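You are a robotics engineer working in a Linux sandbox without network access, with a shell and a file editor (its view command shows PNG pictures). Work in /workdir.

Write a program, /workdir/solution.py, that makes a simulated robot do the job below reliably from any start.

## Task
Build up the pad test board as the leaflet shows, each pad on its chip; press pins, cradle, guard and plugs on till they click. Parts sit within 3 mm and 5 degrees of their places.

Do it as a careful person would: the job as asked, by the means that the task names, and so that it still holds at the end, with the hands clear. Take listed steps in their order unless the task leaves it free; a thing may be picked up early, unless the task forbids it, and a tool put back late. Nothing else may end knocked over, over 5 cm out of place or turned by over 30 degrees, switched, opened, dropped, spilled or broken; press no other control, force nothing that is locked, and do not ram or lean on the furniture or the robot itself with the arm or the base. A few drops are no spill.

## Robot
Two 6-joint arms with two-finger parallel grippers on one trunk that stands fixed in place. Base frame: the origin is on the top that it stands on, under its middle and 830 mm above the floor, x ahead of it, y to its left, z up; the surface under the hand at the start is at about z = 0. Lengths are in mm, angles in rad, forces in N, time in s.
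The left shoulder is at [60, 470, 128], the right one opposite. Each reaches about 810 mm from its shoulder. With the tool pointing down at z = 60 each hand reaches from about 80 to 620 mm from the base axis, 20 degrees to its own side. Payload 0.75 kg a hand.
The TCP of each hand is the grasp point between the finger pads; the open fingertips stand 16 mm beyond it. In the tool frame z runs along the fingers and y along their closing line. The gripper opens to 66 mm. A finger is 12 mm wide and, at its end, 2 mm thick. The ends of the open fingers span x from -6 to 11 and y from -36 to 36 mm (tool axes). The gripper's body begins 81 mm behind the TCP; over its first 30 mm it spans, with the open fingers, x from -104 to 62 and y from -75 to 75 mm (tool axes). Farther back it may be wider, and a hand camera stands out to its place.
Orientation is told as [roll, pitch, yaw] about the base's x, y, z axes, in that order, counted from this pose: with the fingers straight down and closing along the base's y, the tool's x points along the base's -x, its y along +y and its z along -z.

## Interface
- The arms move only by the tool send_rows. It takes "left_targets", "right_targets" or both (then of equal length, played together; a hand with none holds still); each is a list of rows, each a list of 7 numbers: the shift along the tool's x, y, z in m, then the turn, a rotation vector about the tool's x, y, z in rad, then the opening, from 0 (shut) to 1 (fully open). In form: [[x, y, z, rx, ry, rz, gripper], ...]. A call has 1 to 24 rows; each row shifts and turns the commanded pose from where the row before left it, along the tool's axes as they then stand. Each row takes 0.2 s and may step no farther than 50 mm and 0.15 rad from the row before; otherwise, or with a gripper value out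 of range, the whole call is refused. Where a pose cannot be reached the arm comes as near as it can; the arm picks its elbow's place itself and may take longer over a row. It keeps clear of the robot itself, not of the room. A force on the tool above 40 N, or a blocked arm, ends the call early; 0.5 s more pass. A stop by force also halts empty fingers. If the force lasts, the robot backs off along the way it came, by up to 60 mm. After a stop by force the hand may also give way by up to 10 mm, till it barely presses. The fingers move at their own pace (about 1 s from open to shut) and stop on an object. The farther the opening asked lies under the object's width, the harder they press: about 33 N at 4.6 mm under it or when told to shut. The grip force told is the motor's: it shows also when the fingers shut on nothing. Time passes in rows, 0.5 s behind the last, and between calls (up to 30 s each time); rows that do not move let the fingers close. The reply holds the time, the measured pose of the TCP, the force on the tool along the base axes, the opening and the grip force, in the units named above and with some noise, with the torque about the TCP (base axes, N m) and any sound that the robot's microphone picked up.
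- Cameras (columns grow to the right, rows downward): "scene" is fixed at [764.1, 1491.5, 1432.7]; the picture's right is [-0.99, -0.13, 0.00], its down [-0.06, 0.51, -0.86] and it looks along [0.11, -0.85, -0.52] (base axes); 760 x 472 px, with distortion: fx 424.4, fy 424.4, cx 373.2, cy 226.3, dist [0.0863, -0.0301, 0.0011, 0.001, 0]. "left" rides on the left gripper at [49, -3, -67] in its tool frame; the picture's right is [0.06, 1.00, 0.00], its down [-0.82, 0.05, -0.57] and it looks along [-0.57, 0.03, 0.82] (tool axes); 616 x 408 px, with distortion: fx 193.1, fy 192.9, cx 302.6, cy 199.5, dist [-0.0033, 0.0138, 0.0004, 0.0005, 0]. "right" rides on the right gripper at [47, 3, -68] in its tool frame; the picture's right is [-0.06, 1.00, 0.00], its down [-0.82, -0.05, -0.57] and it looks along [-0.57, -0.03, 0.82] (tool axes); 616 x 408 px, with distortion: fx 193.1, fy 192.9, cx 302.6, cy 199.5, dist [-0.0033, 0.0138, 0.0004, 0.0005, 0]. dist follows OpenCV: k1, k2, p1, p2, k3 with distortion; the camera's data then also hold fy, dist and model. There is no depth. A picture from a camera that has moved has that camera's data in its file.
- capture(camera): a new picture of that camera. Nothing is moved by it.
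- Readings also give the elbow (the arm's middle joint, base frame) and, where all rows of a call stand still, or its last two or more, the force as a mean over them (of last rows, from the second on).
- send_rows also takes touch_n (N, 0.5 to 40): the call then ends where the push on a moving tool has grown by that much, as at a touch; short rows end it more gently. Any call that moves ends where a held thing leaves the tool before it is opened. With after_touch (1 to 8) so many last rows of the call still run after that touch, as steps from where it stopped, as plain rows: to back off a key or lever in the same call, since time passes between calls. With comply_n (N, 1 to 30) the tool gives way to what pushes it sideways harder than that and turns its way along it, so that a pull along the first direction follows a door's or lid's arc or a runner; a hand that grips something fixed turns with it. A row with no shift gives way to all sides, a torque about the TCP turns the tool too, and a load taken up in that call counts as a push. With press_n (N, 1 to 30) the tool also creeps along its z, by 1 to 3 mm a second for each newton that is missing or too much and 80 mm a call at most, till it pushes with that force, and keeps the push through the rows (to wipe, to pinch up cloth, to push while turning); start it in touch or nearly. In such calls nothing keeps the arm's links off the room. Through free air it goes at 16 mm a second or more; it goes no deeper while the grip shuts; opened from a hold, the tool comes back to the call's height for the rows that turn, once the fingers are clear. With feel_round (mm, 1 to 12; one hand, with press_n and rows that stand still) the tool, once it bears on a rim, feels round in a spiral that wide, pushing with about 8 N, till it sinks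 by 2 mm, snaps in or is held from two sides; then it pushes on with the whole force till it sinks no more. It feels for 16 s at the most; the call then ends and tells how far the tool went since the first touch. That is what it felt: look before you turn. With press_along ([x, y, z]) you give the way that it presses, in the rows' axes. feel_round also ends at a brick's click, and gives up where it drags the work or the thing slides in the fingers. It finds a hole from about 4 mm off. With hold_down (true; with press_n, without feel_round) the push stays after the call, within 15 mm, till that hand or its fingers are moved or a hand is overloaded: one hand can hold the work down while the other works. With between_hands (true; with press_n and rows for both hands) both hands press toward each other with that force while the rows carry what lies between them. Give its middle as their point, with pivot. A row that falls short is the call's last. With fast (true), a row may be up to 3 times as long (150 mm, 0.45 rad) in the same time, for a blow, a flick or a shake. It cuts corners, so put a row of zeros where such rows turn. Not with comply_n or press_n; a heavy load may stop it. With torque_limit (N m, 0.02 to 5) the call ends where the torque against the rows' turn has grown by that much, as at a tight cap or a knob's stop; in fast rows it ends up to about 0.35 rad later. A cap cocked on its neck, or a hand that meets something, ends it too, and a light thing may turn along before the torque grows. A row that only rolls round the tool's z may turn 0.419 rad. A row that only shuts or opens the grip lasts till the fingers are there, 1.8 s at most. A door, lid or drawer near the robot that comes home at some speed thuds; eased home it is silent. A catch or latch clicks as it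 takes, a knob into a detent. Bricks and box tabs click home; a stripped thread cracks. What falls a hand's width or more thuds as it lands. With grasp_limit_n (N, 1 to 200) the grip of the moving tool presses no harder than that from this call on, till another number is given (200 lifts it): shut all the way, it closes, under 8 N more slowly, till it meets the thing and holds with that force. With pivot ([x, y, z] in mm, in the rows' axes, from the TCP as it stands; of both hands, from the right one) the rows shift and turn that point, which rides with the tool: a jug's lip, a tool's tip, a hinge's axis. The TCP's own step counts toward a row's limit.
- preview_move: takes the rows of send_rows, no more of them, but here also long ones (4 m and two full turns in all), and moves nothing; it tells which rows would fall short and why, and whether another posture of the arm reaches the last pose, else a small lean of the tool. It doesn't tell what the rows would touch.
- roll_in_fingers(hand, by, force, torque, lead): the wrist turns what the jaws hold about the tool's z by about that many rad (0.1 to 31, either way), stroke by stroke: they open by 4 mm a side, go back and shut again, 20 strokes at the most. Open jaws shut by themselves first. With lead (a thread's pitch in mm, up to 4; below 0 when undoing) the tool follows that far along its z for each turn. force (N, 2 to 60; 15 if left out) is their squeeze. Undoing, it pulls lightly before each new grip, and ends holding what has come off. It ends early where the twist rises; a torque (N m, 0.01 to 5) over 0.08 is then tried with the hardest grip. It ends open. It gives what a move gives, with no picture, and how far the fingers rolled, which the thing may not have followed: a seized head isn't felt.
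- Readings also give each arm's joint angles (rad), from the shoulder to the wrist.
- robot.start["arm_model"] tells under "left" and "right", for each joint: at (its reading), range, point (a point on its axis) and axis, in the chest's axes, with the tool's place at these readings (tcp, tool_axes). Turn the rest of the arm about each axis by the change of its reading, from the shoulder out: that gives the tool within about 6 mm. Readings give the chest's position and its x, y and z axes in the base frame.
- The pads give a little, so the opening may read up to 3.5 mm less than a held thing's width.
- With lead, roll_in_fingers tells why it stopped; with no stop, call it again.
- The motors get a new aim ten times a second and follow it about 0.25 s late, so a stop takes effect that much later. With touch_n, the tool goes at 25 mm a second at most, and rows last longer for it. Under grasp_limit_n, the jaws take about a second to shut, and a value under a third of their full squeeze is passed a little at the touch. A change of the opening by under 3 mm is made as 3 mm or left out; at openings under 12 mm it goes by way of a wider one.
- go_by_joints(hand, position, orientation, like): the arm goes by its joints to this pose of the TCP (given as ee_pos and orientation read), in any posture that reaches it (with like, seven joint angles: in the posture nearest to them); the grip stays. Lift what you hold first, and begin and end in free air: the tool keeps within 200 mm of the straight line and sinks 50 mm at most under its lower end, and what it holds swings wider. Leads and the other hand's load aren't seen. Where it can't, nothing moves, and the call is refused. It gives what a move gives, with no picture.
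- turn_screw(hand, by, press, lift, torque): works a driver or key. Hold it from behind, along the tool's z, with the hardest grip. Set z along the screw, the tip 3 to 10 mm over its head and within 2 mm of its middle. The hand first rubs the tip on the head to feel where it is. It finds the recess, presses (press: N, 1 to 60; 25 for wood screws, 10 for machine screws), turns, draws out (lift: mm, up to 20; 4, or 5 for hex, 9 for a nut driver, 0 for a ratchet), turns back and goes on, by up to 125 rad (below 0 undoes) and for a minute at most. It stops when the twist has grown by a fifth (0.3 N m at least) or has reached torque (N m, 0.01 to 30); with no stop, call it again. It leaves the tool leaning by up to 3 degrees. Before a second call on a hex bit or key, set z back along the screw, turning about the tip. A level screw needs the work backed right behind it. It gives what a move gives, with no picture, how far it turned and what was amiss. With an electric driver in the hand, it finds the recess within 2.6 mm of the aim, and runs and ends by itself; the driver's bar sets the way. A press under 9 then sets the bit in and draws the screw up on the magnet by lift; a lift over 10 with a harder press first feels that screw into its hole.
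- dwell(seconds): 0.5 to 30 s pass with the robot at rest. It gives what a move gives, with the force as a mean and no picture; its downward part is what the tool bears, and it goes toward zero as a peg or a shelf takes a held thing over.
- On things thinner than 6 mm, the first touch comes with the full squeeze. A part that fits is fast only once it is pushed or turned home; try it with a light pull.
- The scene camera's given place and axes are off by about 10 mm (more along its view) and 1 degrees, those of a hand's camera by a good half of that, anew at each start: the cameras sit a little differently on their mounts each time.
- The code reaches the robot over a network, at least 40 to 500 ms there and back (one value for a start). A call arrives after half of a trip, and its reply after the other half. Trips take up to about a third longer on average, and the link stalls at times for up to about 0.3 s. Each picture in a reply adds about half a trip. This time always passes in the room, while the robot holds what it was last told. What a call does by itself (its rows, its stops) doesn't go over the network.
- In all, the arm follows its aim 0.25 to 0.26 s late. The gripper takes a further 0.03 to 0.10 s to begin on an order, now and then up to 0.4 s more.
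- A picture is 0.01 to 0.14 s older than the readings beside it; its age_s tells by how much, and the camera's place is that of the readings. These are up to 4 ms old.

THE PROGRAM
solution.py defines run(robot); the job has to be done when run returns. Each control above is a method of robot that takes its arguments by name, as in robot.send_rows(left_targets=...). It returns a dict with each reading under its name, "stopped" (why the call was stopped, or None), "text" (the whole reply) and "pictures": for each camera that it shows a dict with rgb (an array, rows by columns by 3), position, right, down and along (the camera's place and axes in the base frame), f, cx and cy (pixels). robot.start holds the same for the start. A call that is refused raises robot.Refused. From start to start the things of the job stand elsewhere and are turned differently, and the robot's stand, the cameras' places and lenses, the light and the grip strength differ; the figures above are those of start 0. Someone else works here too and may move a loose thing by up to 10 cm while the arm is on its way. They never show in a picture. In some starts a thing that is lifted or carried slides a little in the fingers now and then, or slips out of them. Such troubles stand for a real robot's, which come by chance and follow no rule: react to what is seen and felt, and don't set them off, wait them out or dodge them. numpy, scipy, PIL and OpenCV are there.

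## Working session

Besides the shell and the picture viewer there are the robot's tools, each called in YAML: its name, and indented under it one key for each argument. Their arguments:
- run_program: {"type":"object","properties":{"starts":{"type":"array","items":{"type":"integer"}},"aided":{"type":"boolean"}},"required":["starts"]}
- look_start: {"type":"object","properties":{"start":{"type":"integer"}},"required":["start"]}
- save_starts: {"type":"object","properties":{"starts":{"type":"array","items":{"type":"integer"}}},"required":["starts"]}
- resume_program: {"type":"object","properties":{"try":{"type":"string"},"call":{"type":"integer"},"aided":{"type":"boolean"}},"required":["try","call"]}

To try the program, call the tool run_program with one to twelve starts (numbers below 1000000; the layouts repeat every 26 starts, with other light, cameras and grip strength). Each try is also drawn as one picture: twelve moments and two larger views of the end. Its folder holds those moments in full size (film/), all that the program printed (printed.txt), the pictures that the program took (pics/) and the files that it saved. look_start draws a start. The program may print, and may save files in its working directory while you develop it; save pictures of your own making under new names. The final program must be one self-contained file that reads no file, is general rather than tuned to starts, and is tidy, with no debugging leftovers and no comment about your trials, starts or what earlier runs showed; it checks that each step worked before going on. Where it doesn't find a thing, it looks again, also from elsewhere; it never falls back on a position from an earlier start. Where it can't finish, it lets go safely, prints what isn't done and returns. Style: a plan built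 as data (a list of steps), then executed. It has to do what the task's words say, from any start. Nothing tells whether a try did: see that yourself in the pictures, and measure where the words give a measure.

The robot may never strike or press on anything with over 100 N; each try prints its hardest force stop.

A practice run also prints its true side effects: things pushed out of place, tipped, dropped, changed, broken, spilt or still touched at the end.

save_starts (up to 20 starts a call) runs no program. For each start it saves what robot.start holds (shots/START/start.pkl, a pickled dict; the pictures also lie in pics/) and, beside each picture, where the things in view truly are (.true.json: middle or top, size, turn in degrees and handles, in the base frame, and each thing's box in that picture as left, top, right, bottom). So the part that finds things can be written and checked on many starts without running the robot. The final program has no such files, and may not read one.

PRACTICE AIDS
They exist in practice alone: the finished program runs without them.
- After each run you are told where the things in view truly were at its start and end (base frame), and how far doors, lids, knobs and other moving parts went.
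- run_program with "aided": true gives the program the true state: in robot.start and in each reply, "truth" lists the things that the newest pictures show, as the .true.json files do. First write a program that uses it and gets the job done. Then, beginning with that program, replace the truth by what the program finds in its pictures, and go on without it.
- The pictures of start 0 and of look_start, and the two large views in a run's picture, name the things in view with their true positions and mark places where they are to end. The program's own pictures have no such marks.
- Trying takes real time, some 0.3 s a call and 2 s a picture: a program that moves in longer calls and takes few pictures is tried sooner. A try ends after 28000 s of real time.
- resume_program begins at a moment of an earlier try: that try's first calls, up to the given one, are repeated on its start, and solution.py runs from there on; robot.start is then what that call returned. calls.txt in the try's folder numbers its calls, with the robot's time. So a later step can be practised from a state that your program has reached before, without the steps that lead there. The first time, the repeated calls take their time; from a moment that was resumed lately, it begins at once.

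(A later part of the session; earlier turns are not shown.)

```bash
cd /workdir && cat runs/049_start0/printed.txt | cut -c1-190 | tail -22; cat src/e_qkinds.py src/g_calib.py
```

```text
  #304 yellow pad [0.75 0.26 0.24 0.24]
  #304   truth yellow pad [669 -230 20] err [4.29 3.32 0.42] tilt 2 
  #304 pink pad [0.65 0.42 0.28 0.26]
  #304   truth pink pad [577 -138 17] err [3.81 4.46 -0.94] tilt 4 
  #304 red plug [0.64 0.25 0.25 0.24 0.23]
  #304   truth red plug [122 199 15] err [2.64 -0.83 1.48] tilt 90 
ses[1:], spread(4, (14, 14, 0.01)), self.rng, 1, 12)
  File "solution.py", line 913, in best_fit
    fits.append(fit_shape(shots, kind.shape, guess, 2 * sigma, (2.5, 2, 1.5), start))
                ~~~~~~~~~^^^^^^^^^^^^^^^^^^^^^^^^^^^^^^^^^^^^^^^^^^^^^^^^^^^^^^^^^^^
  File "solution.py", line 458, in fit_shape
    drift, step = to_twist(inverse(guess) @ where), np.zeros(6)
                  ~~~~~~~~^^^^^^^^^^^^^^^^^^^^^^^^
  File "solution.py", line 75, in to_twist
    return np.concatenate([t[..., :3, 3], Rotation.from_matrix(t[..., :3, :3]).as_rotvec()], -1)
                                          ~~~~~~~~~~~~~~~~~~~~^^^^^^^^^^^^^^^^
  File "scipy/spatial/transform/_rotation.pyx", line 1143, in scipy.spatial.transform._rotation.Rotation.from_matrix
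ValueError: Non-positive determinant (left-handed or null coordinate frame) in rotation matrix 0: [[1. 1. 1.]
 [1. 1. 1.]
 [1. 1. 1.]].

----------------------------------------------------------------------------------------------------------------------------------------------------------------------------------------------


FINGERTIP = np.array([3.5, 0, 16.4])
Hold = namedtuple("Hold", "pose cost final")


def solids(*boxes):
    """Boxes that a hand must stay out of, each as x, y, length, width, bottom, top."""
    return np.array([[(x - l / 2, y - w / 2, low), (x + l / 2, y + w / 2, high)] for x, y, l, w, low, high in boxes])


def box_holds(top, floors):
    """Ways to hold a block by its sides, the fingertips reaching down to one of the floors."""
    holds = []
    for rank, floor in enumerate(floors):
        for tilt in np.array([0, 8, -8, 16, -16, 24, -24, 32, -32, 40, -40, 48, -48]) * DEG:
            rotation, middle = DOWNWARD @ turn("y", tilt)[:3, :3], (floor + top) / 2
            tip = middle * UP + rotation[:, 2] * (middle - floor - 4.9 * abs(np.sin(tilt))) / np.cos(tilt)
            holds.append(Hold(pose(rotation, tip - rotation @ FINGERTIP), 2 * tilt ** 2 + 0.5 * rank, True))
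    return holds


def rod_holds(head):
    """Ways to hold a rod by its head, from along its axis to square to it and beyond.

    Only those that leave its tip on the camera's side are good for putting it in."""
    holds = []
    for tilt in (0, 15, 30, 40, 45, 50, 55, 60, 70, 83, 90, 97, 110, 120, 130):
        for signed in {tilt, -tilt}:
            rotation = DOWNWARD @ turn("y", signed * DEG)[:3, :3]
            tip = head * UP + rotation[:, 2] * (3.5 if tilt > 20 else 5)
            holds.append(Hold(pose(rotation, tip - rotation @ FINGERTIP), 0, signed <= 0))
    return holds


class Kind:
    """What all things of one sort share.

    levels are the heights of its plainest edges as it lies; paint is a word or a range of hues with their least
    saturation; turns tells how many turns about its upright leave it the same."""

    def __init__(self, name, draw, size, bulk=None, levels=(), paint=None, turns=1, width=0, holds=()):
        self.name, self.size, self.levels, self.paint = name, np.array(size), levels, paint
        self.width, self.holds, self.middle, self.round = width, holds, size[2] / 2 * UP, turns > 4
        self.solids = solids(*(bulk or [(0, 0, size[0], size[1], 0, size[2])]))
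        self.turns = np.array([turn("z", 2 * np.pi * k / turns) for k in range(turns)])
        girth = np.sqrt(max(size))
        self.shape, self.sketch = draw(girth / 5), draw(girth / 2.2)
        self.squeeze, self.holes, self.ground = 200, (), 8
        self.rests, self.rise, self.spots, self.foils = [np.eye(4)], 0, [[self.middle]], []
        self.head = (size[2] - 8) * UP if self.round else self.middle
        self.skin = np.vstack([lattice(*((a, b, int((b - a) / girth) + 2) for a, b in box.T)) for box in self.solids[:9]])


def pad_kind(name, thickness, paint):
    kind = Kind(name, lambda pitch: pad_shape(pitch, thickness), (24, 24, thickness),
                levels=[14], paint=paint, turns=4, width=24, holds=box_holds(thickness, [0.3 * thickness]))
    kind.rests, kind.rise, kind.squeeze = [np.eye(4), shift(z=8)], 2, 15
    return kind


def plug_kind(name, paint):
    kind = Kind(name, lambda pitch: plug_shape(pitch, "light" if paint == "white" else None), (13, 13, 32),
                [(0, 0, 12, 12, 10, 32), (0, 0, 3.8, 3.8, 0, 10)],
                levels=[6], paint=paint, turns=72, width=12.6, holds=rod_holds(23))
    kind.spots = [np.outer((15, 21, 27), UP)]
    if paint == "white":
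        kind.foils = [[apply(about, (9, 0, 9)) for about in kind.turns[::9]]]
    kind.rests = [shift(z=6.4) @ turn("y", 90 * DEG) @ shift(z=-21), shift(z=32) @ turn("y", np.pi)]
    return kind


BOARD = Kind("board", board_shape, (200, 116, 44), levels=[20], bulk=[
    (0, 0, 200, 116, 0, 19.6), (-36, 12, 26, 26, 0, 25.6), (0, 12, 26, 26, 0, 27.6), (36, 12, 26, 26, 0, 23.6),
    (-66, 12, 10, 46, 0, 31), (66, 12, 10, 46, 0, 31), (-74, 12, 6, 6, 0, 44), (74, 12, 6, 6, 0, 44),
    (-40, -39, 15, 15, 0, 31.7), (0, -39, 15, 15, 0, 31.7), (40, -39, 15, 15, 0, 31.7)])
SINK_TRAY = Kind("heat sink tray", lambda pitch: tray_shape(pitch, 230, 180, (-75, -25, 25, 75)), (230, 220, 26),
                 [(0, 88, 180, 22, 0, 26), *((x, -65, 20, 20, 0, 15) for x in (-65, 0, 65))],
                 levels=[6, 24])
FAN_TRAY = Kind("fan tray", lambda pitch: tray_shape(pitch, 260, 140, (-55, 0, 55)), (260, 220, 26),
                [(0, 88, 140, 22, 0, 26)], levels=[6, 24])
BOARD.ground = 19.6
SINK_TRAY.holes = [(x, 88, 11) for x in (-75, -25, 25, 75)]
FAN_TRAY.holes = [(x, 88, 16.3) for x in (-55, 0, 55)]
LEAFLET = Kind("leaflet", leaflet_shape, (420, 193, 265), levels=[6, 264], bulk=[(0, 0, 430, 203, 0, 10)] + [
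    (0, 6.4 * step - 12, 430, 178 - 12.8 * step, 0, 22.2 * (step + 1)) for step in range(12)])
SIGN = Kind("sign", sign_shape, (200, 90, 110), [(0, 0, 220, 110, 0, 60), (0, 0, 220, 65, 0, 120)],
            levels=[6, 110], paint=(20, 62, 0.4), turns=2)
POST = Kind("camera post", Shape, (100, 100, 800), [
    (0, 0, 96, 52, 0, 42), (0, 0, 52, 96, 0, 42), (0, 0, 80, 80, 0, 42), (0, 0, 66, 66, 0, 140), (-30, 0, 120, 60, 90, 800)])

FOOT = Kind("robot's foot", Shape, (260, 260, 14), [(0, 0, 270, 130, 0, 20), (0, 0, 130, 270, 0, 20), (0, 0, 220, 220, 0, 20)])

BLUE_PAD = pad_kind("blue pad", 6, (178, 225, 0.2))
PINK_PAD = pad_kind("pink pad", 4, (-55, 15, 0.12))
YELLOW_PAD = pad_kind("yellow pad", 8, (36, 66, 0.25))
SINK = Kind("heat sink", sink_shape, (164, 56, 30), [(0, 0, 164, 56, 0, 6), (0, 0, 90, 50, 0, 30)],
            levels=[6, 28], turns=2, width=50, holds=box_holds(30, [9, 16]))
PIN = Kind("pin", pin_shape, (14, 14, 42), [(0, 0, 13, 13, 30, 42), (0, 0, 9, 9, 15, 30), (0, 0, 3.6, 3.6, 0, 15)],
           levels=[6], paint="black", turns=72, width=13, holds=rod_holds(36))
PIN.rests = [shift(z=5.6) @ turn("y", 83 * DEG) @ shift(z=-26), shift(z=42) @ turn("y", np.pi)]
PIN.spots, PIN.foils = [np.outer((5, 8, 11, 16), UP), np.outer((33, 36, 39), UP)], [np.outer(range(19, 28), UP)]
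CRADLE = Kind("cradle", cradle_shape, (97, 57, 23),
              levels=[21], paint=(185, 230, 0.25), turns=2, width=57, holds=box_holds(23, [4, 11]))
CRADLE.spots = [lattice((-45, 45, 3), (-25, 25, 2), (23, 23, 1))]
FAN = Kind("fan", fan_shape, (40, 40, 20), levels=[21], paint="black", turns=4, width=40, holds=box_holds(20, [10]))
FAN.spots, FAN.foils = ([lattice((-far, far, 2), (-far, far, 2), (20, 20, 1))] for far in (16, 3))
GUARD = Kind("guard", guard_shape, (92, 48, 15),
             levels=[14], turns=2, width=48, holds=box_holds(15, [3.5, 8.5]))
RED_PLUG = plug_kind("red plug", (-18, 10, 0.35))
WHITE_PLUG = plug_kind("white plug", "white")
ORANGE_PLUG = plug_kind("orange plug", (17, 62, 0.35))


# ---------------------------------------------------------------- calibration

def whitening(information, millimetres, degrees):
    """The matrix that scales a fit's error to unit noise, with an allowance for the model's flaws."""
    covariance = np.linalg.inv(information / 2 + 1e-9 * np.eye(6))
    return np.linalg.cholesky(np.linalg.inv(covariance + np.diag(spread(millimetres, degrees) ** 2))).T


def find_lens(arm, shots):
    """Place the camera on its hand from pictures of the fingers; True if they fit."""
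    rng, arm.lens = np.random.default_rng(0), arm.mount
    views = []
    for shot in shots:
        view = shot.seen_in(shot.camera)
        view.free, view.only = np.ones_like(shot.free), finger_shape(shot.opening)
        views.append(view)
    nominal, sigma = inverse(arm.mount), spread(8, 0.6)
    best = Fit(nominal, 0, 0, None)
    for attempt in range(300):
        start = nominal @ shift(*rng.normal(size=3) * min(attempt, 7))
        fit = fit_shape(views, None, nominal, sigma, (10, 7, 4, 2.5, 1.5), start)
        best = max(best, fit, key=lambda f: f.score)
        if best.score > 0.85 and attempt > 5:
            break
    arm.lens = inverse(best.pose)
    arm.lens_fit = (arm.lens, whitening(best.information, 0.1, 0.05))
    return best.score > 0.6


def adjust(arms, sightings):
    """Set the arms' offsets, and the places of the things sighted, so that all sightings agree."""
    things = list(dict.fromkeys(thing for _, thing, _, _ in sightings))
    places = np.array([(*thing.pose[:2, 3], heading(thing.pose)) for thing in things])
    sigma = np.r_[[1.2] * 3, [3.5 * DEG] * 6, spread(8, 0.6), spread((4, 4, 2), (0.5, 0.5, 0.1))]
    sigma = np.r_[np.tile(sigma, len(arms)), np.tile((60, 60, 0.3), len(things))]
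    groups = [[np.array(column) for column in zip(*(
        (shot.q, things.index(thing), seen, weight) for shot, thing, seen, weight in sightings if shot.arm is arm))]
        for arm in arms]

    def errors(x):
        result = [x / sigma]
        own, moves = np.split(x, [-3 * len(things)])
        for thing, (px, py, yaw) in zip(things, places + moves.reshape(-1, 3)):
            thing.pose = flat(px, py, 0, yaw)
        poses = np.array([thing.pose for thing in things])
        for arm, group, values in zip(arms, groups, own.reshape(len(arms), -1)):
            arm.link.tip, arm.link.offsets = values[:3], values[3:9]
            arm.lens = arm.mount @ from_twist(values[9:15])
            arm.link.stand = arm.told.stand @ from_twist(values[15:])
            result.append(arm.lens_fit[1] @ to_twist(arm.lens @ inverse(arm.lens_fit[0])))
            if group:
                q, index, seen, weight = group
                miss = np.linalg.inv(arm.link.forward(q) @ arm.lens @ seen) @ poses[index]
                result.append(np.einsum("nij,nj->ni", weight, to_twist(miss)).ravel())
        return np.concatenate(result)

    start = [np.r_[arm.link.tip, arm.link.offsets, to_twist(inverse(arm.mount) @ arm.lens),
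                   to_twist(inverse(arm.told.stand) @ arm.link.stand)] for arm in arms]
    errors(least_squares(errors, np.concatenate([*start, 0 * places.ravel()]), loss="soft_l1", f_scale=2,
                         x_scale=sigma, ftol=1e-5).x)


def best_fit(shots, kind, guesses, sigma, rng, tries, reach=8, enough=0.75):
    """The best fit from repeated searches around the guesses."""
    fits = []
    for _ in range(tries):
        for guess in guesses:
            start = seek(shots, kind.sketch, guess, sigma, rng, reach)
            start = seek(shots, kind.sketch, start, sigma / 3, rng, reach // 2)
            fits.append(fit_shape(shots, kind.shape, guess, 2 * sigma, (2.5, 2, 1.5), start))
        best = max(fits, key=lambda fit: fit.score * fit.count ** 0.2)
        if best.score > enough:
            break
    return best


def sight(shot, thing, guesses, doubt, rng):
    """A sighting of a thing in one picture, for adjust; None if the thing doesn't show well."""
    fit = best_fit([shot], thing.kind, guesses, spread(doubt, doubt / 4), rng, int(doubt / 2), 4 + doubt, 0.65)
    if fit.score > 0.55 and fit.count > 0.3 * len(thing.kind.shape.points):
        return shot, thing, inverse(shot.camera) @ fit.pose, whitening(fit.information, 0.5, 0.25)


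def green_patches(shot):
    """Poses of the board that would explain a green patch of its size in the picture."""
    green = np.uint8(colour_match((105, 175, 0.2), shot.smooth) * shot.free > 0.5)
    guesses = []
    for contour in cv2.findContours(cv2.morphologyEx(green, cv2.MORPH_CLOSE, np.ones((5, 5))),
                                    cv2.RETR_EXTERNAL, cv2.CHAIN_APPROX_SIMPLE)[0]:
        rays, eye = shot.rays(contour[:, 0]) @ shot.camera[:3, :3].T, shot.camera[:3, 3]
        if cv2.contourArea(contour) < 300 or unit(rays)[:, 2].max() > -0.3:
            continue
        middle, sides, angle = cv2.minAreaRect(np.float32(eye[:2] + rays[:, :2] * (19.6 - eye[2]) / rays[:, 2:]))
        if 145 < max(sides) < 225 and 75 < min(sides) < 130:
            guesses += [flat(*middle, 0, (angle + 90 * (sides[1] > sides[0]) + half) * DEG) for half in (0, 180)]
    return guesses
```

```bash
cd /workdir && ls runs/049_start14 | head -30; ls runs/049_start14/film; sed -n 486,510p runs/049_start14/calls.txt | cut -c1-200; cat vv.py
```

```text
calls.txt
film
film.png
pics
printed.txt
solution.py
state_0.pkl
state_1.pkl
state_18.pkl
state_19.pkl
state_2.pkl
state_3.pkl
state_4.pkl
state_5.pkl
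state_6.pkl
state_end.pkl
trace.txt
views.pkl
00_0s.png
01_38s.png
02_77s.png
03_114s.png
04_168s.png
05_258s.png
06_359s.png
07_537s.png
08_742s.png
09_871s.png
10_1023s.png
11_1170s.png
486 818.2 s send_rows
487 819.1 s send_rows
488 820.8 s send_rows
489 822.6 s send_rows
490 827.5 s send_rows
491 828.7 s send_rows
492 829.8 s dwell
493 829.9 s capture
494 831.5 s send_rows
495 832.5 s dwell
496 832.6 s capture
497 838.9 s send_rows
498 840.7 s send_rows
499 841.7 s dwell
500 841.8 s capture
501 847.5 s send_rows
502 850.5 s send_rows
503 851.6 s dwell
504 851.6 s capture
505 857.4 s send_rows
506 861.2 s send_rows
507 862.2 s dwell
508 862.3 s capture
509 869.4 s send_rows
510 871.4 s send_rows
from devlib import *
# usage: vv.py run call [call...]  -> v/vv.png   (raw and fitted crops)
V=undump(glob.glob(f'runs/{sys.argv[1]}/views.pkl')[0]); T=[]
for call,kind,where,shots in V:
    if str(call) in sys.argv[2:]:
        for s in shots[-int(os.environ.get('N',1)):]:
            c=s.project(apply(where,kind.middle)); d=norm(s.camera[:3,3]-apply(where,kind.middle)); h=int(np.clip(max(kind.size)*float(os.environ.get('Z',.8))*193/d+10,30,200))
            box=(int(np.clip(c[0]-h,0,616-2*h)),int(np.clip(c[1]-h,0,408-2*h))); box=(*box,box[0]+2*h,box[1]+2*h)
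            s.blockers=[]; s.rgb=(255*(s.rgb/255)**float(os.environ.get('G',1))).astype(np.uint8)
            T.append(np.vstack([cv2.resize(zoom(s.rgb,box,4,0),(330,330)),cv2.resize(draw(s,[(kind.shape,where)],330/(2*h) ,box),(330,330))]))
cv2.imwrite('v/vv.png',np.hstack(T)[...,::-1])
```

```bash
cd /workdir && cat src/h_bench.py src/d_shot.py
```

```text
# ---------------------------------------------------------------- keeping clear

REACH = 598.0
LOWEST = np.array([-2.0, -1.6, 0.3, -2.4, 0.25, -2.94])
HIGHEST = np.array([2.0, 1.17, 2.75, 2.4, 2.13, 2.94])


def hand_points():
    """Points on the skin of the shut gripper, in the tool's frame, how each moves with the opening, and the
    room that each needs."""
    parts = [lattice((-30, 32, 4), (-75, 75, 9), (-110, -81, 2)),
             lattice((32, 62, 3), (-13, 13, 3), (-95, -66, 3)),
             lattice((-108, -40, 4), (-25, 25, 3), (-150, -100, 3))]
    levels, sides = (-80, -52, -27, -10, 16.4), [0] * sum(map(len, parts))
    for z in (16.4, 13, 9, 4, -3, -10, -18, -27, -39, -52, -66):
        back, front, thickness = (np.interp(z, levels, values) for values in (
            (-28, -28, -17, -11, -1.4), (32, 32, 21, 13.6, 8.4), (24, 24, 24, 13.7, 2)))
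        layer = lattice((back, front, 3 if z > 0 else 5), (0, thickness, 2), (z, z, 1))
        parts += [layer, layer * (1, -1, 1)]
        sides += [0.5] * len(layer) + [-0.5] * len(layer)
    points = np.vstack(parts)
    return points, np.outer(sides, (0, 1, 0)), 0.05 * norm((points - FINGERTIP) * (1, 0, 1), axis=1)


HAND = hand_points()


def arm_balls(link, q):
    """Centres and radii of balls that enclose the arm, up to the gripper's motor."""
    elbow, wrist, tool, axes = link.chain(q)
    shoulder, tcp, across = link.stand[:3, 3], tool[..., :3, 3], axes[..., 1, :]
    centres = [shoulder + (elbow - shoulder) * share + side * across
               for share in np.linspace(0.4, 1, 9) for side in (-20, 20)]
    centres += [elbow + (wrist - elbow) * share for share in np.linspace(0.08, 1, 12)]
    centres += [wrist + (tcp - wrist) * share for share in (0.18, 0.36)]
    return np.stack(centres, -2), np.r_[[28] * 18, 42, 38, [32] * 8, 42, 45, 48, 45]


def within_reach(q, distance):
    return (distance < REACH) & (q > LOWEST).all(-1) & (q < HIGHEST).all(-1)


def at_height(link, q, height):
    """The same postures with the tool at another height, drawn in where the reach ends."""
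    tool = link.forward(q)
    tool[..., 2, 3] = height
    wrist = tool[..., :3, 3] - tool[..., :3, :3] @ (link.hand + link.tip) - link.stand[:3, 3]
    allowed = np.sqrt(np.maximum(REACH ** 2 - wrist[..., 2] ** 2, 1e4))
    tool[..., :2, 3] -= wrist[..., :2] * np.maximum(1 - allowed / norm(wrist[..., :2], axis=-1), 0)[..., None]
    return np.clip(q + wrap(link.solve(tool)[0] - q), np.minimum(q, LOWEST), np.maximum(q, HIGHEST))


def random_attitudes(rng, count, pitches, roll):
    """Tool poses at the origin that point down, turned anyhow and leaning within these bounds (degrees)."""
    angles = rng.uniform((-180, pitches[0], -roll), (180, pitches[1], roll), (count, 3))
    tools = np.tile(np.eye(4), (count, 1, 1))
    tools[:, :3, :3] = Rotation.from_euler("ZYX", angles, degrees=True).as_matrix() @ DOWNWARD
    return tools


class Thing:
    def __init__(self, kind, where):
        self.kind, self.pose, self.seat = kind, where, None

    @property
    def centre(self):
        return apply(self.pose, self.kind.middle)


def gaps(solids, where, points, margins):
    """For each set of points (n, k, 3): its least distance from the boxes, up to 60 mm."""
    low, high = solids[:, 0].min(0), solids[:, 1].max(0)
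    squares = np.square(points - apply(where, (low + high) / 2)).sum(-1)
    rows, columns = np.nonzero(squares < np.square(norm(high - low) / 2 + margins + 60))
    local = apply(inverse(where), points[rows, columns])[:, None]
    outside = np.maximum(solids[:, 0] - local, local - solids[:, 1])
    distance = norm(np.maximum(outside, 0), axis=2) + np.minimum(outside.max(2), 0)
    least = np.full(len(points), 60.0)
    np.minimum.at(least, rows, distance.min(1) - margins[columns])
    return least


class Bench:
    """All that is known to stand on the bench, and ways for an arm to pass it."""

    def __init__(self, arms):
        self.arms, self.things = arms, []

    def of(self, *kinds):
        return [thing for thing in self.things if thing.kind in kinds]

    def other(self, arm):
        return self.arms[arm is self.arms[0]]

    def nearest_arm(self, point):
        return min(self.arms, key=lambda arm: norm(arm.link.stand[:3, 3] - point))

    def on_top(self, points):
        """Which points lie among the things that stand on the top, and so on the top itself."""
        corners = np.vstack([apply(thing.pose, thing.kind.size * lattice((-0.5, 0.5, 2), (-0.5, 0.5, 2), (0, 0, 1)))
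                             for thing in self.of(FOOT, BOARD, SINK_TRAY, FAN_TRAY)])
        return Delaunay(corners[:, :2]).find_simplex(points[..., :2]) >= 0

    def level(self, points, margin=0):
        """The height of the ground (bare top, tray or board) under each point."""
        height = np.zeros(points.shape[:-1])
        for thing in self.of(SINK_TRAY, FAN_TRAY, BOARD):
            over = np.abs(apply(inverse(thing.pose), points)) < thing.kind.size / 2 + margin
            height[over[..., :2].all(-1)] = thing.kind.ground
        return height

    def room(self, arm, q, opening, but=()):
        """For each posture (rows) the gap to the ground, the robot itself and each thing (columns)."""
        q = np.atleast_2d(q)
        skin, margins = HAND[0] + HAND[1] * np.broadcast_to(opening, len(q))[:, None, None], HAND[2]
        if arm.load:
            load = np.tile(apply(arm.load.pose, arm.load.kind.skin), (len(q), 1, 1))
            skin, margins = np.hstack([skin, load]), np.r_[margins, np.zeros(load.shape[1])]
        tool = arm.link.forward(q)
        balls, radii = arm_balls(arm.link, q)
        points = np.concatenate([skin @ np.swapaxes(tool[:, :3, :3], 1, 2) + tool[:, None, :3, 3], balls], 1)
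        margins = np.r_[margins, radii]
        other = self.other(arm)
        balls, radii = arm_balls(other.link, other.q)
        balls = np.vstack([balls[::3], other.link.stand[:3, 3] - 50 * UP, apply(other.tool, (0, 0, -70))])
        radii = np.r_[radii[::3] + 35, 110, 110][:, None]
        obstacles = [(np.stack([balls - radii, balls + radii], 1), np.eye(4))]
        obstacles += [(thing.kind.solids, thing.pose) for thing in self.things if thing not in but]
        room = np.transpose([(points[..., 2] - self.level(points, 2) - margins).min(1)]
                            + [gaps(*obstacle, points, margins) for obstacle in obstacles])
        hand = points[:, :skin.shape[1]] - arm.link.stand[:3, 3] * (1, 1, 0)
        turret = np.maximum(norm(hand[..., :2], axis=2) - np.where(hand[..., 2] < 110, 122, 98), hand[..., 2] - 245)
        room[:, 1] = np.minimum(room[:, 1], turret.min(1))
        return room

    def route(self, arm, goal, but=()):
        """Joint angles to goal that keep a gap above all that lies on the way; None if there are none."""
        link, opening = arm.link, max(arm.opening, arm.width)
        tucked = [np.r_[end[0], -0.3, 1.9, 0, 1.5, end[5]] for end in (arm.q, goal)]
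        tall = [False, True] + [thing.kind.size[2] > 100 for thing in self.things if thing not in but]
        best, spare = None, self.room(arm, [arm.q, goal], opening, but).min(0)
        for corners in ([arm.q, goal], [arm.q, *tucked, goal]):
            legs = []
            for start, end in zip(corners, corners[1:]):
                length = np.abs((end - start) * (550, 550, 450, 250, 250, 170)).max()
                legs.append(np.linspace(start, end, int(length / 20) + 2))
            flat_way = np.vstack(legs)
            ends = link.forward(flat_way[[0, -1]])[:, 2, 3]
            gap = np.where(tall, np.minimum(spare - 1, 6), np.clip(4 * len(flat_way), 8, 20 if arm.load else 45))
            height, tight = np.full(len(flat_way), ends.min()), np.arange(len(flat_way))
            while len(tight) and height.max() < 430:
                postures = at_height(link, flat_way[tight], height[tight])
                lack = (gap - self.room(arm, postures, opening, but)).max(1)
                tight = tight[lack > 0]
                height[tight] += lack[lack > 0] + 4
            if len(tight):
                continue
            height[[0, -1]] = np.maximum(height[[0, -1]], ends)
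            index = np.arange(len(height))
            height = (height - 20 * np.maximum(np.abs(index[:, None] - index) - 1, 0)).max(1)
            rise = np.linspace(ends[0], height[0], int((height[0] - ends[0]) / 20) + 2)[1:-1]
            fall = np.linspace(height[-1], ends[1], int((height[-1] - ends[1]) / 15) + 2)[1:-1]
            way = at_height(link, flat_way[np.r_[0 * rise, index, 0 * fall - 1].astype(int)], np.r_[rise, height, fall])
            if (self.room(arm, way, opening, but) > np.minimum(spare, gap / 2) - 2).all():
                if best is None or height.max() < best[0] - 80:
                    best = height.max(), np.vstack([way, goal])
                if height.max() < ends.max() + 120:
                    break

    def views(self, arm, point, distance, rng, lean=45, but=()):
        """Free postures that show the point from about that distance, and how steeply each looks."""
        tools = random_attitudes(rng, 300, (-lean, lean / 2), lean / 2)
        sights = distance * tools[:, :3, :3] @ unit(np.array([-0.12, 0, 1]))
        tools[:, :3, 3] = point - sights - tools[:, :3, :3] @ arm.lens[:3, 3]
        q, reach = arm.link.solve(tools)
        good = np.flatnonzero(within_reach(q, reach + 10))
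        if len(good):
            good = good[self.room(arm, q[good], OPEN).min(1) > 15]
        lines = point - sights[:, None] * np.linspace(0.2, 1, 25)[:, None]
        for thing in self.things:
            if len(good) and thing not in but:
                good = good[gaps(thing.kind.solids, thing.pose, lines[good], np.zeros(25)) > 10]
        return q[good], -sights[good, 2] / distance


# ---------------------------------------------------------------- pictures

Fit = namedtuple("Fit", "pose score count information")
FINGER_RIM = np.array([(-18.1, 4.6, -30), (-1.4, 0, 16.4), (8.4, 0, 16.4), (8.4, 2, 16.4),
                       (13.6, 13.7, -10), (21, 24, -27)])


def camera_pose(picture):
    u, _, v = np.linalg.svd(np.array([picture["right"], picture["down"], picture["along"]]).T)
    return pose(u @ v, picture["position"])


class Shot:
    """One picture of a hand camera, with the arm's joint readings and opening at that moment."""

    def __init__(self, picture, arm):
        self.rgb = np.ascontiguousarray(picture["rgb"])
        self.arm, self.q, self.opening = arm, arm.q, arm.opening
        self.focal = np.array([picture["f"], picture.get("fy", picture["f"])])
        self.centre = np.array([picture["cx"], picture["cy"]])
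        self.distortion = np.array(picture.get("dist", np.zeros(5)), float)
        self.smooth = cv2.GaussianBlur(self.rgb.astype(np.float32), (0, 0), 0.6)
        self.blockers = []
        self.refresh()

    def refresh(self):
        """Place the camera and mask the fingers, by what is now known about the arm."""
        self.tool = self.arm.link.forward(self.q)
        self.camera = self.tool @ self.arm.lens
        covered = np.zeros(self.rgb.shape[:2], np.uint8)
        for side in (-1, 1):
            corners = (FINGER_RIM + (0, self.opening / 2, 0)) * (1, side, 1)
            rim = self.pixels(apply(inverse(self.arm.lens), corners))
            rim = np.vstack([rim[0] + 900 * unit(rim[0] - rim[1]), rim, rim[-1] + (900 * side, 0)])
            cv2.fillPoly(covered, [np.rint(np.vstack([rim, (900 * side, 2000)])).astype(np.int32)], 1)
        self.free = cv2.dilate(covered, np.ones((7, 7), np.uint8)) == 0

    def seen_in(self, frame):
        """The same picture, with its camera's place told in another frame."""
        view = copy.copy(self)
        view.camera, view.blockers = inverse(frame) @ self.camera, []
        return view

    def pixels(self, points):
        """Where points given in the camera's frame show."""
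        k1, k2, p1, p2 = self.distortion[:4]
        depth = np.maximum(points[..., 2], 1e-3)
        x, y = np.clip(points[..., 0] / depth, -3, 3), np.clip(points[..., 1] / depth, -3, 3)
        r2 = x * x + y * y
        gain = 1 + k1 * r2 + k2 * r2 * r2
        bent = np.stack([x * gain + 2 * p1 * x * y + p2 * (r2 + 2 * x * x),
                         y * gain + p1 * (r2 + 2 * y * y) + 2 * p2 * x * y], -1)
        return bent * self.focal + self.centre

    def project(self, points):
        return self.pixels(apply(inverse(self.camera), points))

    def rays(self, pixels):
        """The directions, in the camera's frame, in which pixels look."""
        pixels = np.asarray(pixels, float)
        rays = np.concatenate([(pixels - self.centre) / self.focal, pixels[..., :1] * 0 + 1], -1)
        for _ in range(12):
            rays[..., :2] += 0.8 * (pixels - self.pixels(rays)) / self.focal
        return rays

    def shows(self, pixels, margin=3):
        height, width = self.free.shape
        column, row = np.rint(pixels[..., 0]).astype(int), np.rint(pixels[..., 1]).astype(int)
        inside = (column >= margin) & (column < width - margin)
        inside &= (row >= margin) & (row < height - margin)
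        return inside & self.free[np.clip(row, 0, height - 1), np.clip(column, 0, width - 1)]

    @staticmethod
    def sample(image, pixels):
        grid = pixels.astype(np.float32).reshape(-1, pixels.shape[-2], 2)
        values = cv2.remap(image, grid, None, cv2.INTER_LINEAR, borderMode=cv2.BORDER_REPLICATE)
        return values.reshape(pixels.shape[:-1] + image.shape[2:])

    def outline(self, shape, where):
        """The edge points of a part at this pose that the picture can show, and their directions."""
        to_camera = inverse(self.camera) @ where
        points, tangents = shape.outline(inverse(to_camera)[:3, 3])
        seen = self.shows(self.pixels(apply(to_camera, points)))
        for other, place in self.blockers:
            back = inverse(place)
            seen &= ~other.hides(apply(back, self.camera[:3, 3]), apply(back @ where, points), -0.7)
        return points[seen], tangents[seen]

    def profiles(self, shape, where, steps):
        """For each edge point that shows: its height on the part, how it moves across its edge
        with a twist of the part, and the picture's contrast at each of the steps across."""
        points, tangents = self.outline(shape, where)
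        if len(points) < 3:
            return np.zeros(0), np.zeros((0, 6)), np.zeros((0, len(steps)))
        to_camera = inverse(self.camera) @ where
        pixels = self.pixels(apply(to_camera, points))
        moves = np.stack([self.pixels(apply(to_camera, points + 0.01 * axis)) - pixels for axis in np.eye(3)], 1) / 0.01
        along = unit(np.einsum("ni,nij->nj", tangents, moves))
        normals = along[:, ::-1] * (-1, 1)
        slope = np.einsum("nij,nj->ni", moves, normals)
        line = pixels[:, None] + normals[:, None] * (steps[0] - 1.75 + 0.5 * np.arange(len(steps) + 7))[:, None]
        colours = sum(self.sample(self.smooth, line + k * along[:, None]) for k in (-1, 0, 1)) / 3
        grey, change = colours.mean(2), colours[:, 5:-2] - colours[:, 2:-5]
        level, contrast = (grey[:, 3:-4] + grey[:, 4:-3]) / 2, norm(change, axis=2) / 2.6
        sides = np.abs(tangents[:, 2]) > 0.9
        if shape.tone == "light":
            contrast *= ~(sides & (points[:, 2] > shape.waist))[:, None] | (change.sum(2) < 0)
        if shape.tone == "dark rim":
            contrast[sides] = np.maximum((grey[:, :-7] + grey[:, 7:]) / 2 - level, 0)[sides]
        return points[:, 2], np.c_[slope, np.cross(points, slope)], contrast / (level + 25)


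def gather(shots, shape, where, reach):
    """The edge profiles of a part in all the pictures, and the steps (pixels) at which they were taken."""
    steps = np.arange(-reach - 0.5, reach + 0.6, 0.5)
    return steps, *map(np.concatenate, zip(*(shot.profiles(shape or shot.only, where, steps) for shot in shots)))


def agreement(shape, heights, marks):
    """The mean of the marks (..., points), taken so that both halves of a waisted shape count."""
    if not (shape and shape.waist):
        return marks.mean(-1)
    halves = np.array([heights < shape.waist, heights >= shape.waist]).T
    return np.sqrt(np.prod((marks @ halves + 0.5) / (halves.sum(0) + 1), -1))


def seek(shots, shape, guess, sigma, rng, reach):
    """The pose, among very many around the guess, at which the shape's edges lie on most contrast."""
    steps, heights, slope, contrast = gather(shots, shape, guess, reach)
    if len(slope) < 8:
        return guess
    marks = np.pad(contrast / (contrast + 0.06), ((0, 0), (1, 1)))
    twists, centre = np.zeros((1, 6)), shape.points.mean(0)
    for share in (0.8, 0.3, 0.12):
        jitter = rng.normal(size=(1200, 6)) * sigma * share
        jitter[:, :3] -= np.cross(jitter[:, 3:], centre)
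        twists = np.vstack([twists, twists[rng.integers(len(twists), size=len(jitter))] + jitter])
        columns = np.clip(2 * (twists @ slope.T - steps[0]) + 1.5, 0, len(steps) + 1).astype(int)
        twists = twists[np.argsort(-agreement(shape, heights, marks[np.arange(len(slope)), columns]))[:25]]
    moved = from_twist(twists[0])
    moved[:3, 3] += centre + np.cross(twists[0, 3:], centre) - moved[:3, :3] @ centre
    return guess @ moved


def fit_shape(shots, shape, guess, sigma, reaches=(6, 4, 2.5, 1.5), start=None):
    """The pose near guess (sigma: how near, as a twist) where the shape's edges meet the pictures'."""
    where, prior = guess if start is None else start, np.eye(6)
    prior[:3, 3:] = np.cross(np.eye(3), shape.points.mean(0)).T if shape else 0
    prior = prior.T @ np.diag(1 / np.square(sigma)) @ prior
    for reach in reaches:
        steps, heights, slope, contrast = gather(shots, shape, where, reach)
        if not len(slope):
            return Fit(where, 0.0, 0, np.zeros((6, 6)))
        before, middle, after = contrast[:, :-2], contrast[:, 1:-1], contrast[:, 2:]
        peaks = middle * (middle >= before) * (middle > after)
        nearness = np.exp(-0.7 * (steps[1:-1] / reach) ** 2)
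        index = np.arange(len(peaks)), (np.minimum(peaks, 0.25) ** 0.7 * nearness).argmax(1)
        bend = np.maximum(2 * middle[index] - before[index] - after[index], 1e-9)
        offset = steps[1:-1][index[1]] + 0.25 * np.clip((after[index] - before[index]) / bend, -1, 1)
        clear = ramp(peaks[index], 0.015, 0.065)
        drift, step = to_twist(inverse(guess) @ where), np.zeros(6)
        for scale in (1.0, 0.6, 0.4, 0.3, 0.3):
            weight = clear / (1 + ((offset - slope @ step) / max(scale * reach, 0.6)) ** 2) ** 2
            information = slope.T @ (slope * weight[:, None])
            step = np.linalg.solve(information + prior, slope.T @ (weight * offset) - prior @ drift)
        where = where @ from_twist(step)
    marks = clear * np.exp(-0.5 * ((offset - slope @ step) / 0.7) ** 2)
    return Fit(where, float(agreement(shape, heights, marks)), len(marks), information)
```

View /workdir/runs/049_start14/film.png

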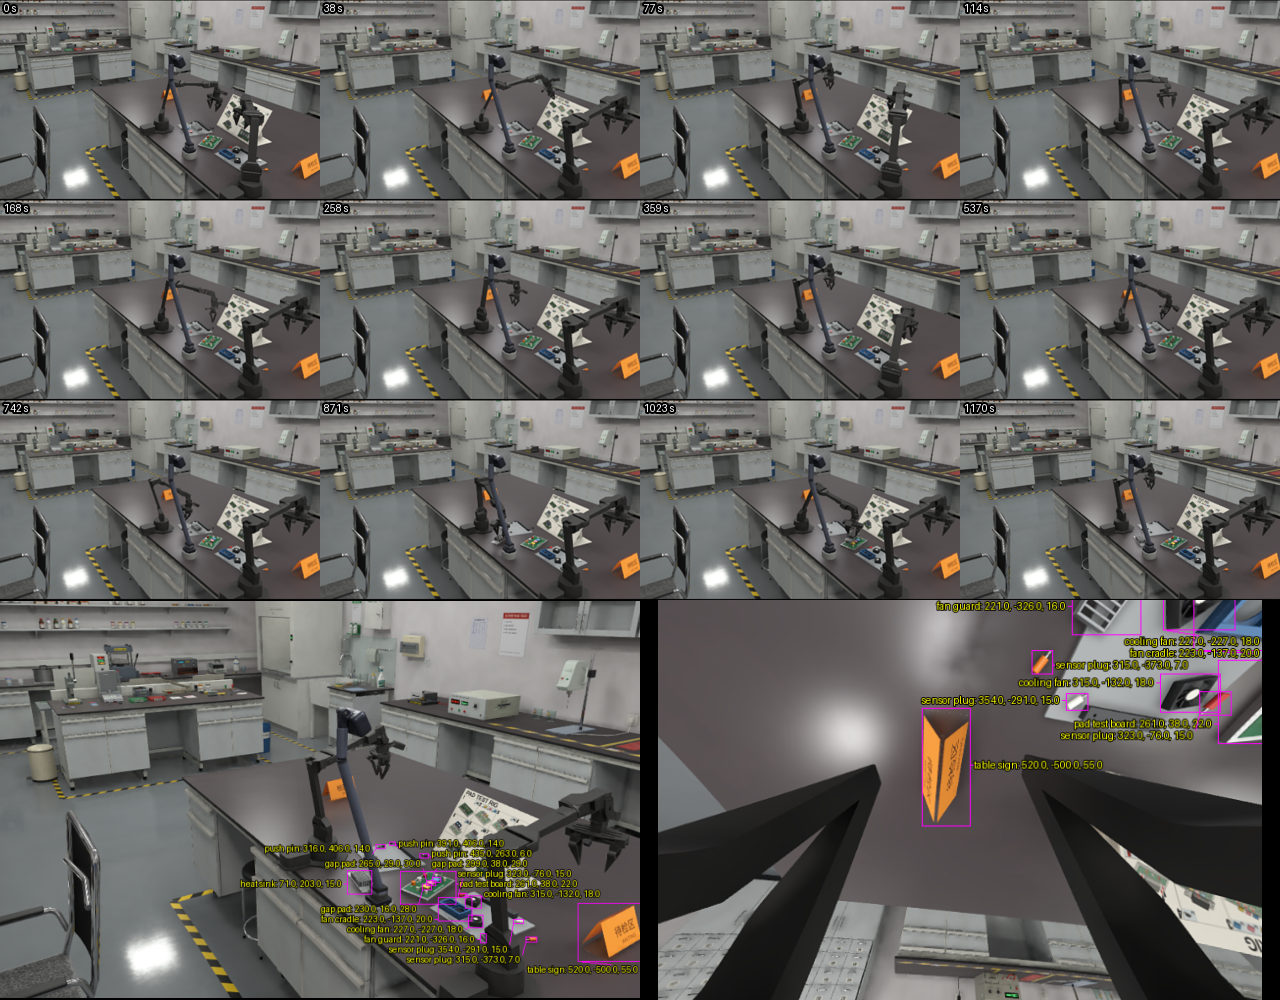

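```bash
cd /workdir && ls runs/049_start14/pics | sed -n '200,260p' | tr '\n' ' '; cat show.py
```

```text
399_left.png 414_left.json 414_left.png 417_left.json 417_left.png 425_left.json 425_left.png 428_left.json 428_left.png 439_left.json 439_left.png 442_left.json 442_left.png 460_left.json 460_left.png 463_left.json 463_left.png 469_left.json 469_left.png 472_left.json 472_left.png 490_left.json 490_left.png 493_left.json 493_left.png 516_left.json 516_left.png 519_left.json 519_left.png 525_left.json 525_left.png 528_left.json 528_left.png 541_left.json 541_left.png 544_left.json 544_left.png 548_left.json 548_left.png 552_left.json 552_left.png 556_left.json 556_left.png 574_left.json 574_left.png 577_left.json 577_left.png 590_left.json 590_left.png 593_left.json 593_left.png 597_left.json 597_left.png 601_left.json 601_left.png 605_left.json 605_left.png 626_left.json 626_left.png 629_left.json 629_left.png import sys,cv2,numpy as np
# show.py out scale rot cols crop files...
out=sys.argv[1]; sc=float(sys.argv[2]); rot=int(sys.argv[3]); cols=int(sys.argv[4]); crop=sys.argv[5]
ims=[]
for f in sys.argv[6:]:
    im=cv2.imread(f)
    if crop!='-':
        a,b,c,d=map(int,crop.split(',')); im=im[b:d,a:c]
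    im=cv2.resize(im,None,fx=sc,fy=sc,interpolation=cv2.INTER_CUBIC)
    if rot: im=im[::-1,::-1].copy()
    cv2.putText(im,f.split('/')[-1][:-4],(5,18),0,0.6,(0,0,255),2)
    ims.append(im)
while len(ims)%cols: ims.append(ims[0]*0)
cv2.imwrite(out,np.vstack([np.hstack(ims[i:i+cols]) for i in range(0,len(ims),cols)]))
```

```bash
cd /workdir && P=runs/049_start14/pics; python show.py v/a.png 0.8 0 3 - $P/472_left.png $P/493_left.png $P/516_left.png $P/519_left.png $P/525_left.png $P/528_left.png; sed -n 505,530p runs/049_start14/calls.txt | tr '\n' ';'; ls $P | head -5
```

```text
505 857.4 s send_rows;506 861.2 s send_rows;507 862.2 s dwell;508 862.3 s capture;509 869.4 s send_rows;510 871.4 s send_rows;511 872.4 s send_rows;512 873.4 s send_rows;513 874.4 s send_rows;514 875.5 s send_rows;515 876.5 s send_rows;516 878.3 s send_rows;517 884.0 s send_rows;518 889.3 s send_rows;519 890.7 s send_rows;520 896.1 s send_rows;521 901.5 s send_rows;522 902.3 s send_rows;523 903.2 s send_rows;524 904.3 s dwell;525 904.4 s capture;526 905.6 s send_rows;527 906.7 s dwell;528 906.8 s capture;529 908.8 s send_rows;530 910.8 s send_rows;000_left.json
000_left.png
000_right.json
000_right.png
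000_scene.json
```

View /workdir/v/a.png

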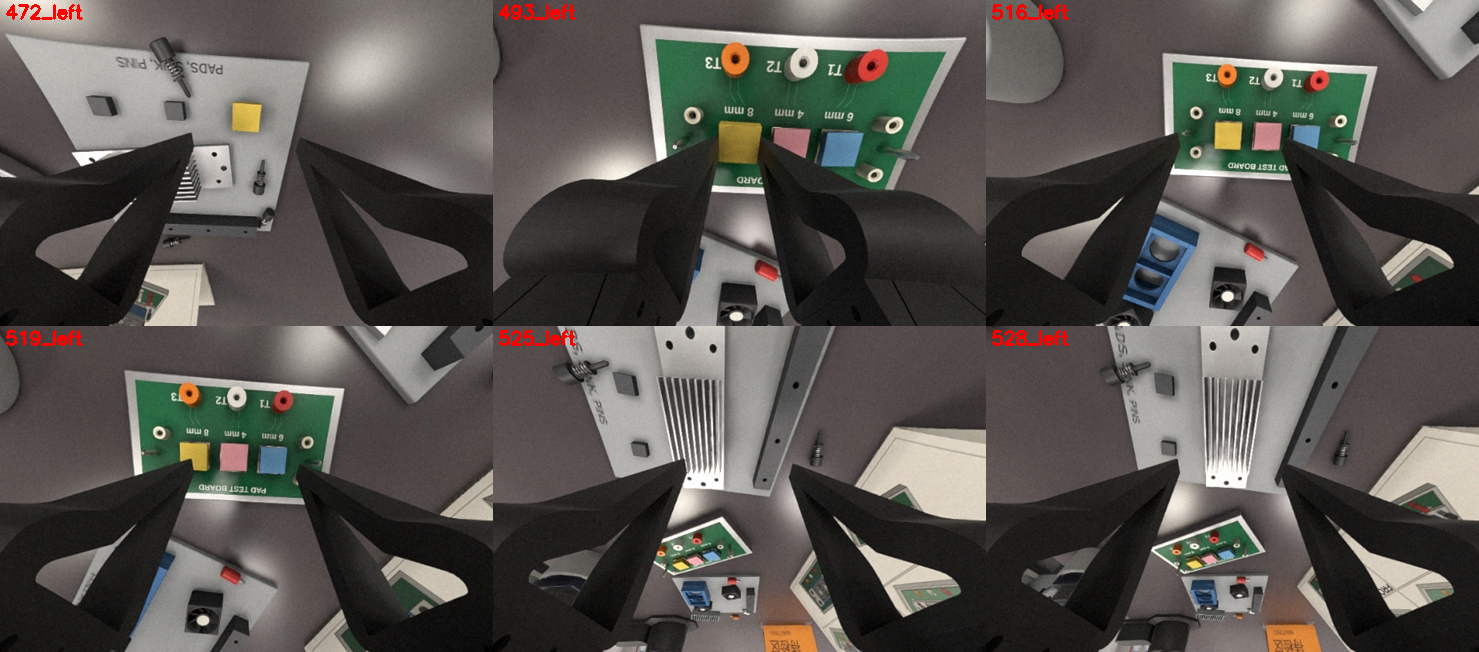

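```bash
cd /workdir && P=runs/049_start14/pics; python show.py v/a.png 0.8 0 3 - $P/541_left.png $P/544_left.png $P/548_left.png $P/552_left.png $P/556_left.png $P/593_left.png
```

```text
(no output)
```

View /workdir/v/a.png

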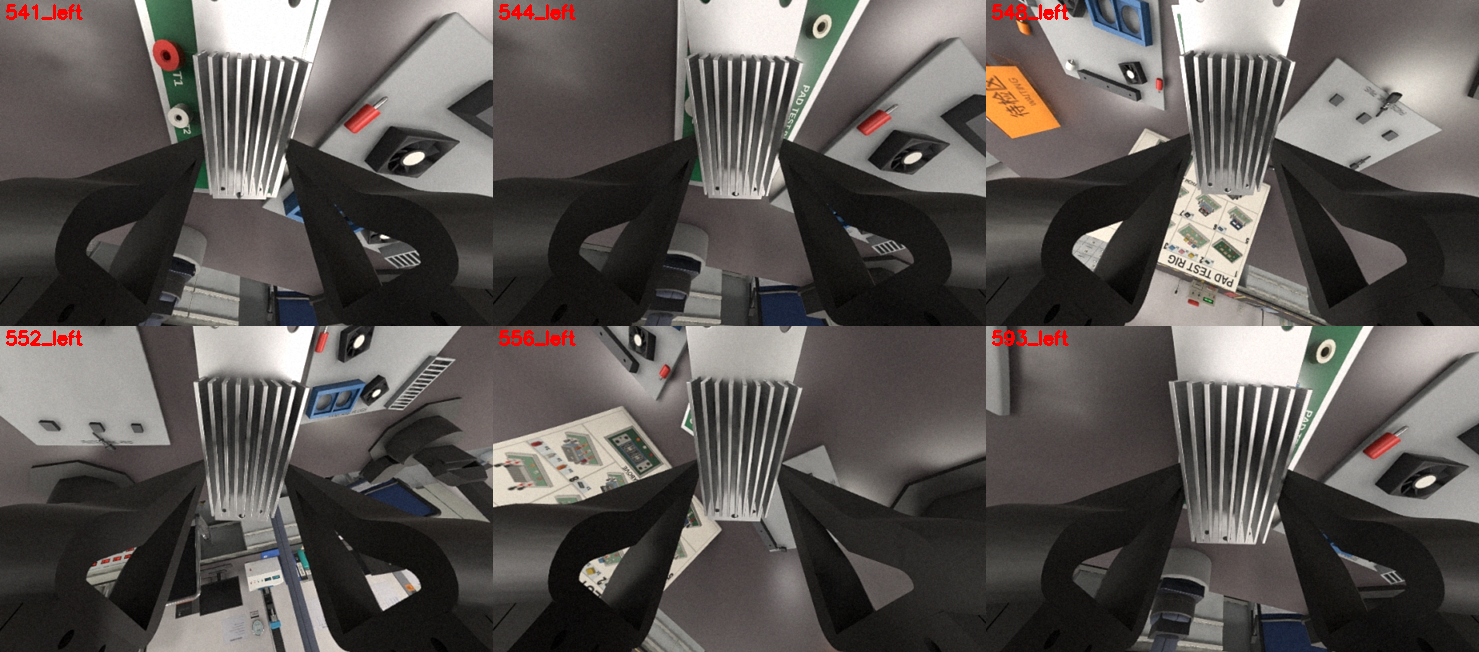

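```bash
cd /workdir && grep -h "taken True" runs/049*/printed.txt | cut -c1-100; cat runs/049_start11/printed.txt | cut -c1-170 | tail -62
```

```text
  #306   taken True [0.46 -0.45 -1.83 0.67 -14 -0.81]
  #447   taken True [-1.3 0.17 3.29 0.8 -5.26 -0.48]
  #496   taken True [-1.78 -0.55 -16 -1.4 3.81 0.13]
  #1286   taken True [-3.18 0.63 -1.68 1.39 7.48 0.01]
  #761   taken True [6.06 -0.28 1.99 -0.77 -11 0]
  #867   taken True [3.01 -3.46 0.53 -4.3 -5.81 0.01]
  #583   taken True [2.27 -0.06 0.42 -1.04 -4.13 -0]
  #712   taken True [1.34 2.75 -3.31 1.83 -2.99 -0.01]
  #1029   taken True [-4.63 -0.02 -3.48 0.1 14 0.19]
== [6] set the heat sink on the pads call 502 t=909
  #504 move heat sink Move right 0.65 True
  #512 approach heat sink [0.8]
  #512   truth heat sink [200 -155 24] err [-3.84 -1.02 0.99] tilt 0 
  #512 then Move 0.65 True
  #521 at -0.45 [-0.2 0.75 0.42] 8.30 62 [1.4 4.9 0.3]
  #522 shut 49.60
  #531 held 0.73 0.82 1298 [2.8 0.12 -0.47 0.23 2.86 0.86] [-0.94 0.16 -0.3 0.42 2.98 0.87]
  #531   taken False [2.57 0.11 -0.2 0.23 2.86 0.86]
  #531 board 0.61 298 [0.13 -0.74 0.73 0.36 -0.04 -0.21]
  #534 over [0.51 -0.19 0.75]
  #548 over [0.28 0.92 1.6]
  #554 in [0 0] 11.48 [0.49 -0 11]
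  #563 held 0.83 0.83 1234 [-0.89 0.15 -0.31 0.32 2.38 0.74] [-0.86 0.15 -0.3 0.33 2.42 0.75]
  #563   taken False [-0.87 0.14 -0.32 0.32 2.38 0.74]
  #563 board 0.59 261 [0.27 0.12 0.39 0.13 -0.18 0.13]
  #565 over [-0.38 -0.5 0.07]
  #574 over [0.25 -0.11 0.76]
  #583 in [0 0] -0.74 [-0.17 0 -0.74]
  #591 board 0.76 525 [-0.09 -0.14 -0.54 -0.45 0.16 -0.37]
  #591 mounted 0.78 1156 [-0.13 0.01 -0.05 0.02 -0.08 0.08]
  #591 ok 84s
== [7] press the first pin in call 591 t=1015
  #593 move pin Move right 3.55 False
  #601 approach pin [0 0 0 0]
press the first pin in: the pin isn't where it was
  #604 move pin Push right 7.17 False
  #612 approach pin [0.29 0.2 0.09 0.05]
press the first pin in: the pin isn't where it was
  #615 move pin Move right 9.04 False
  #623 approach pin [0.05 0.03 0 0]
press the first pin in: the pin isn't where it was
  #639 pin [0.74 0.48 0.44 0.26 0.25 0.25 0.18 0.16]
  #645  closer 0.61
  #654  closer 0.30
  #663  closer 0.11
  #671  closer 0.08
  #677  closer 0.13
  #686  closer 0.62
  #695  closer 0.11
  #695   truth pin [234 -14 7.67] err [-4.78 -0.08 -6.33] tilt 82 
  #695   truth pin [155 -4.32 13] err [-4.56 -2.32 -1.5] tilt 83 
  #697 move pin Move right 0.67 True
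  #705 approach pin [0.52 0 0 0]
  #705   truth pin [156 -3.22 16] err [-4.29 -1.22 2.12] tilt 85 
  #705 then Move 0.69 True
  #709 at 30.87 [23 6.31 -20] 45.50 25 [-6.5 -8.9 0.3]
press the first pin in: the pin can't be got at
  #710 FAILED 246s
== [] lay down what is held call 710 t=1322
  #711 ok 1s
== [18] put the leaflet back call 711 t=1323
  #723 leaflet 0.56 668 [-2.34 -6.08 0 0.01 -0 0.2]
  #723 way 25 [-0.92 -0.87 2.25 -0.21 1.22 -1.22]
  #727 gripped 2.70 [1 -2.6 4.1]
  #738 set 2.70 [1.9 -3.3 -2.9] [-1.6 0.81 0.3]
  #751 leaflet 0.47 651 [-10 1.89 -0 -0 -0 0.06]
  #753 ok 48s
== [19] take the hands away call 753 t=1417
  #753 ok 0s
not done: press the first pin in; press the second pin in; press the third pin in; press the fourth pin in; press the cradle on; lay the first fan in; lay the second fan 
--------------------------------------------------------------------------------------------------------------------------------------------------------------------------
```

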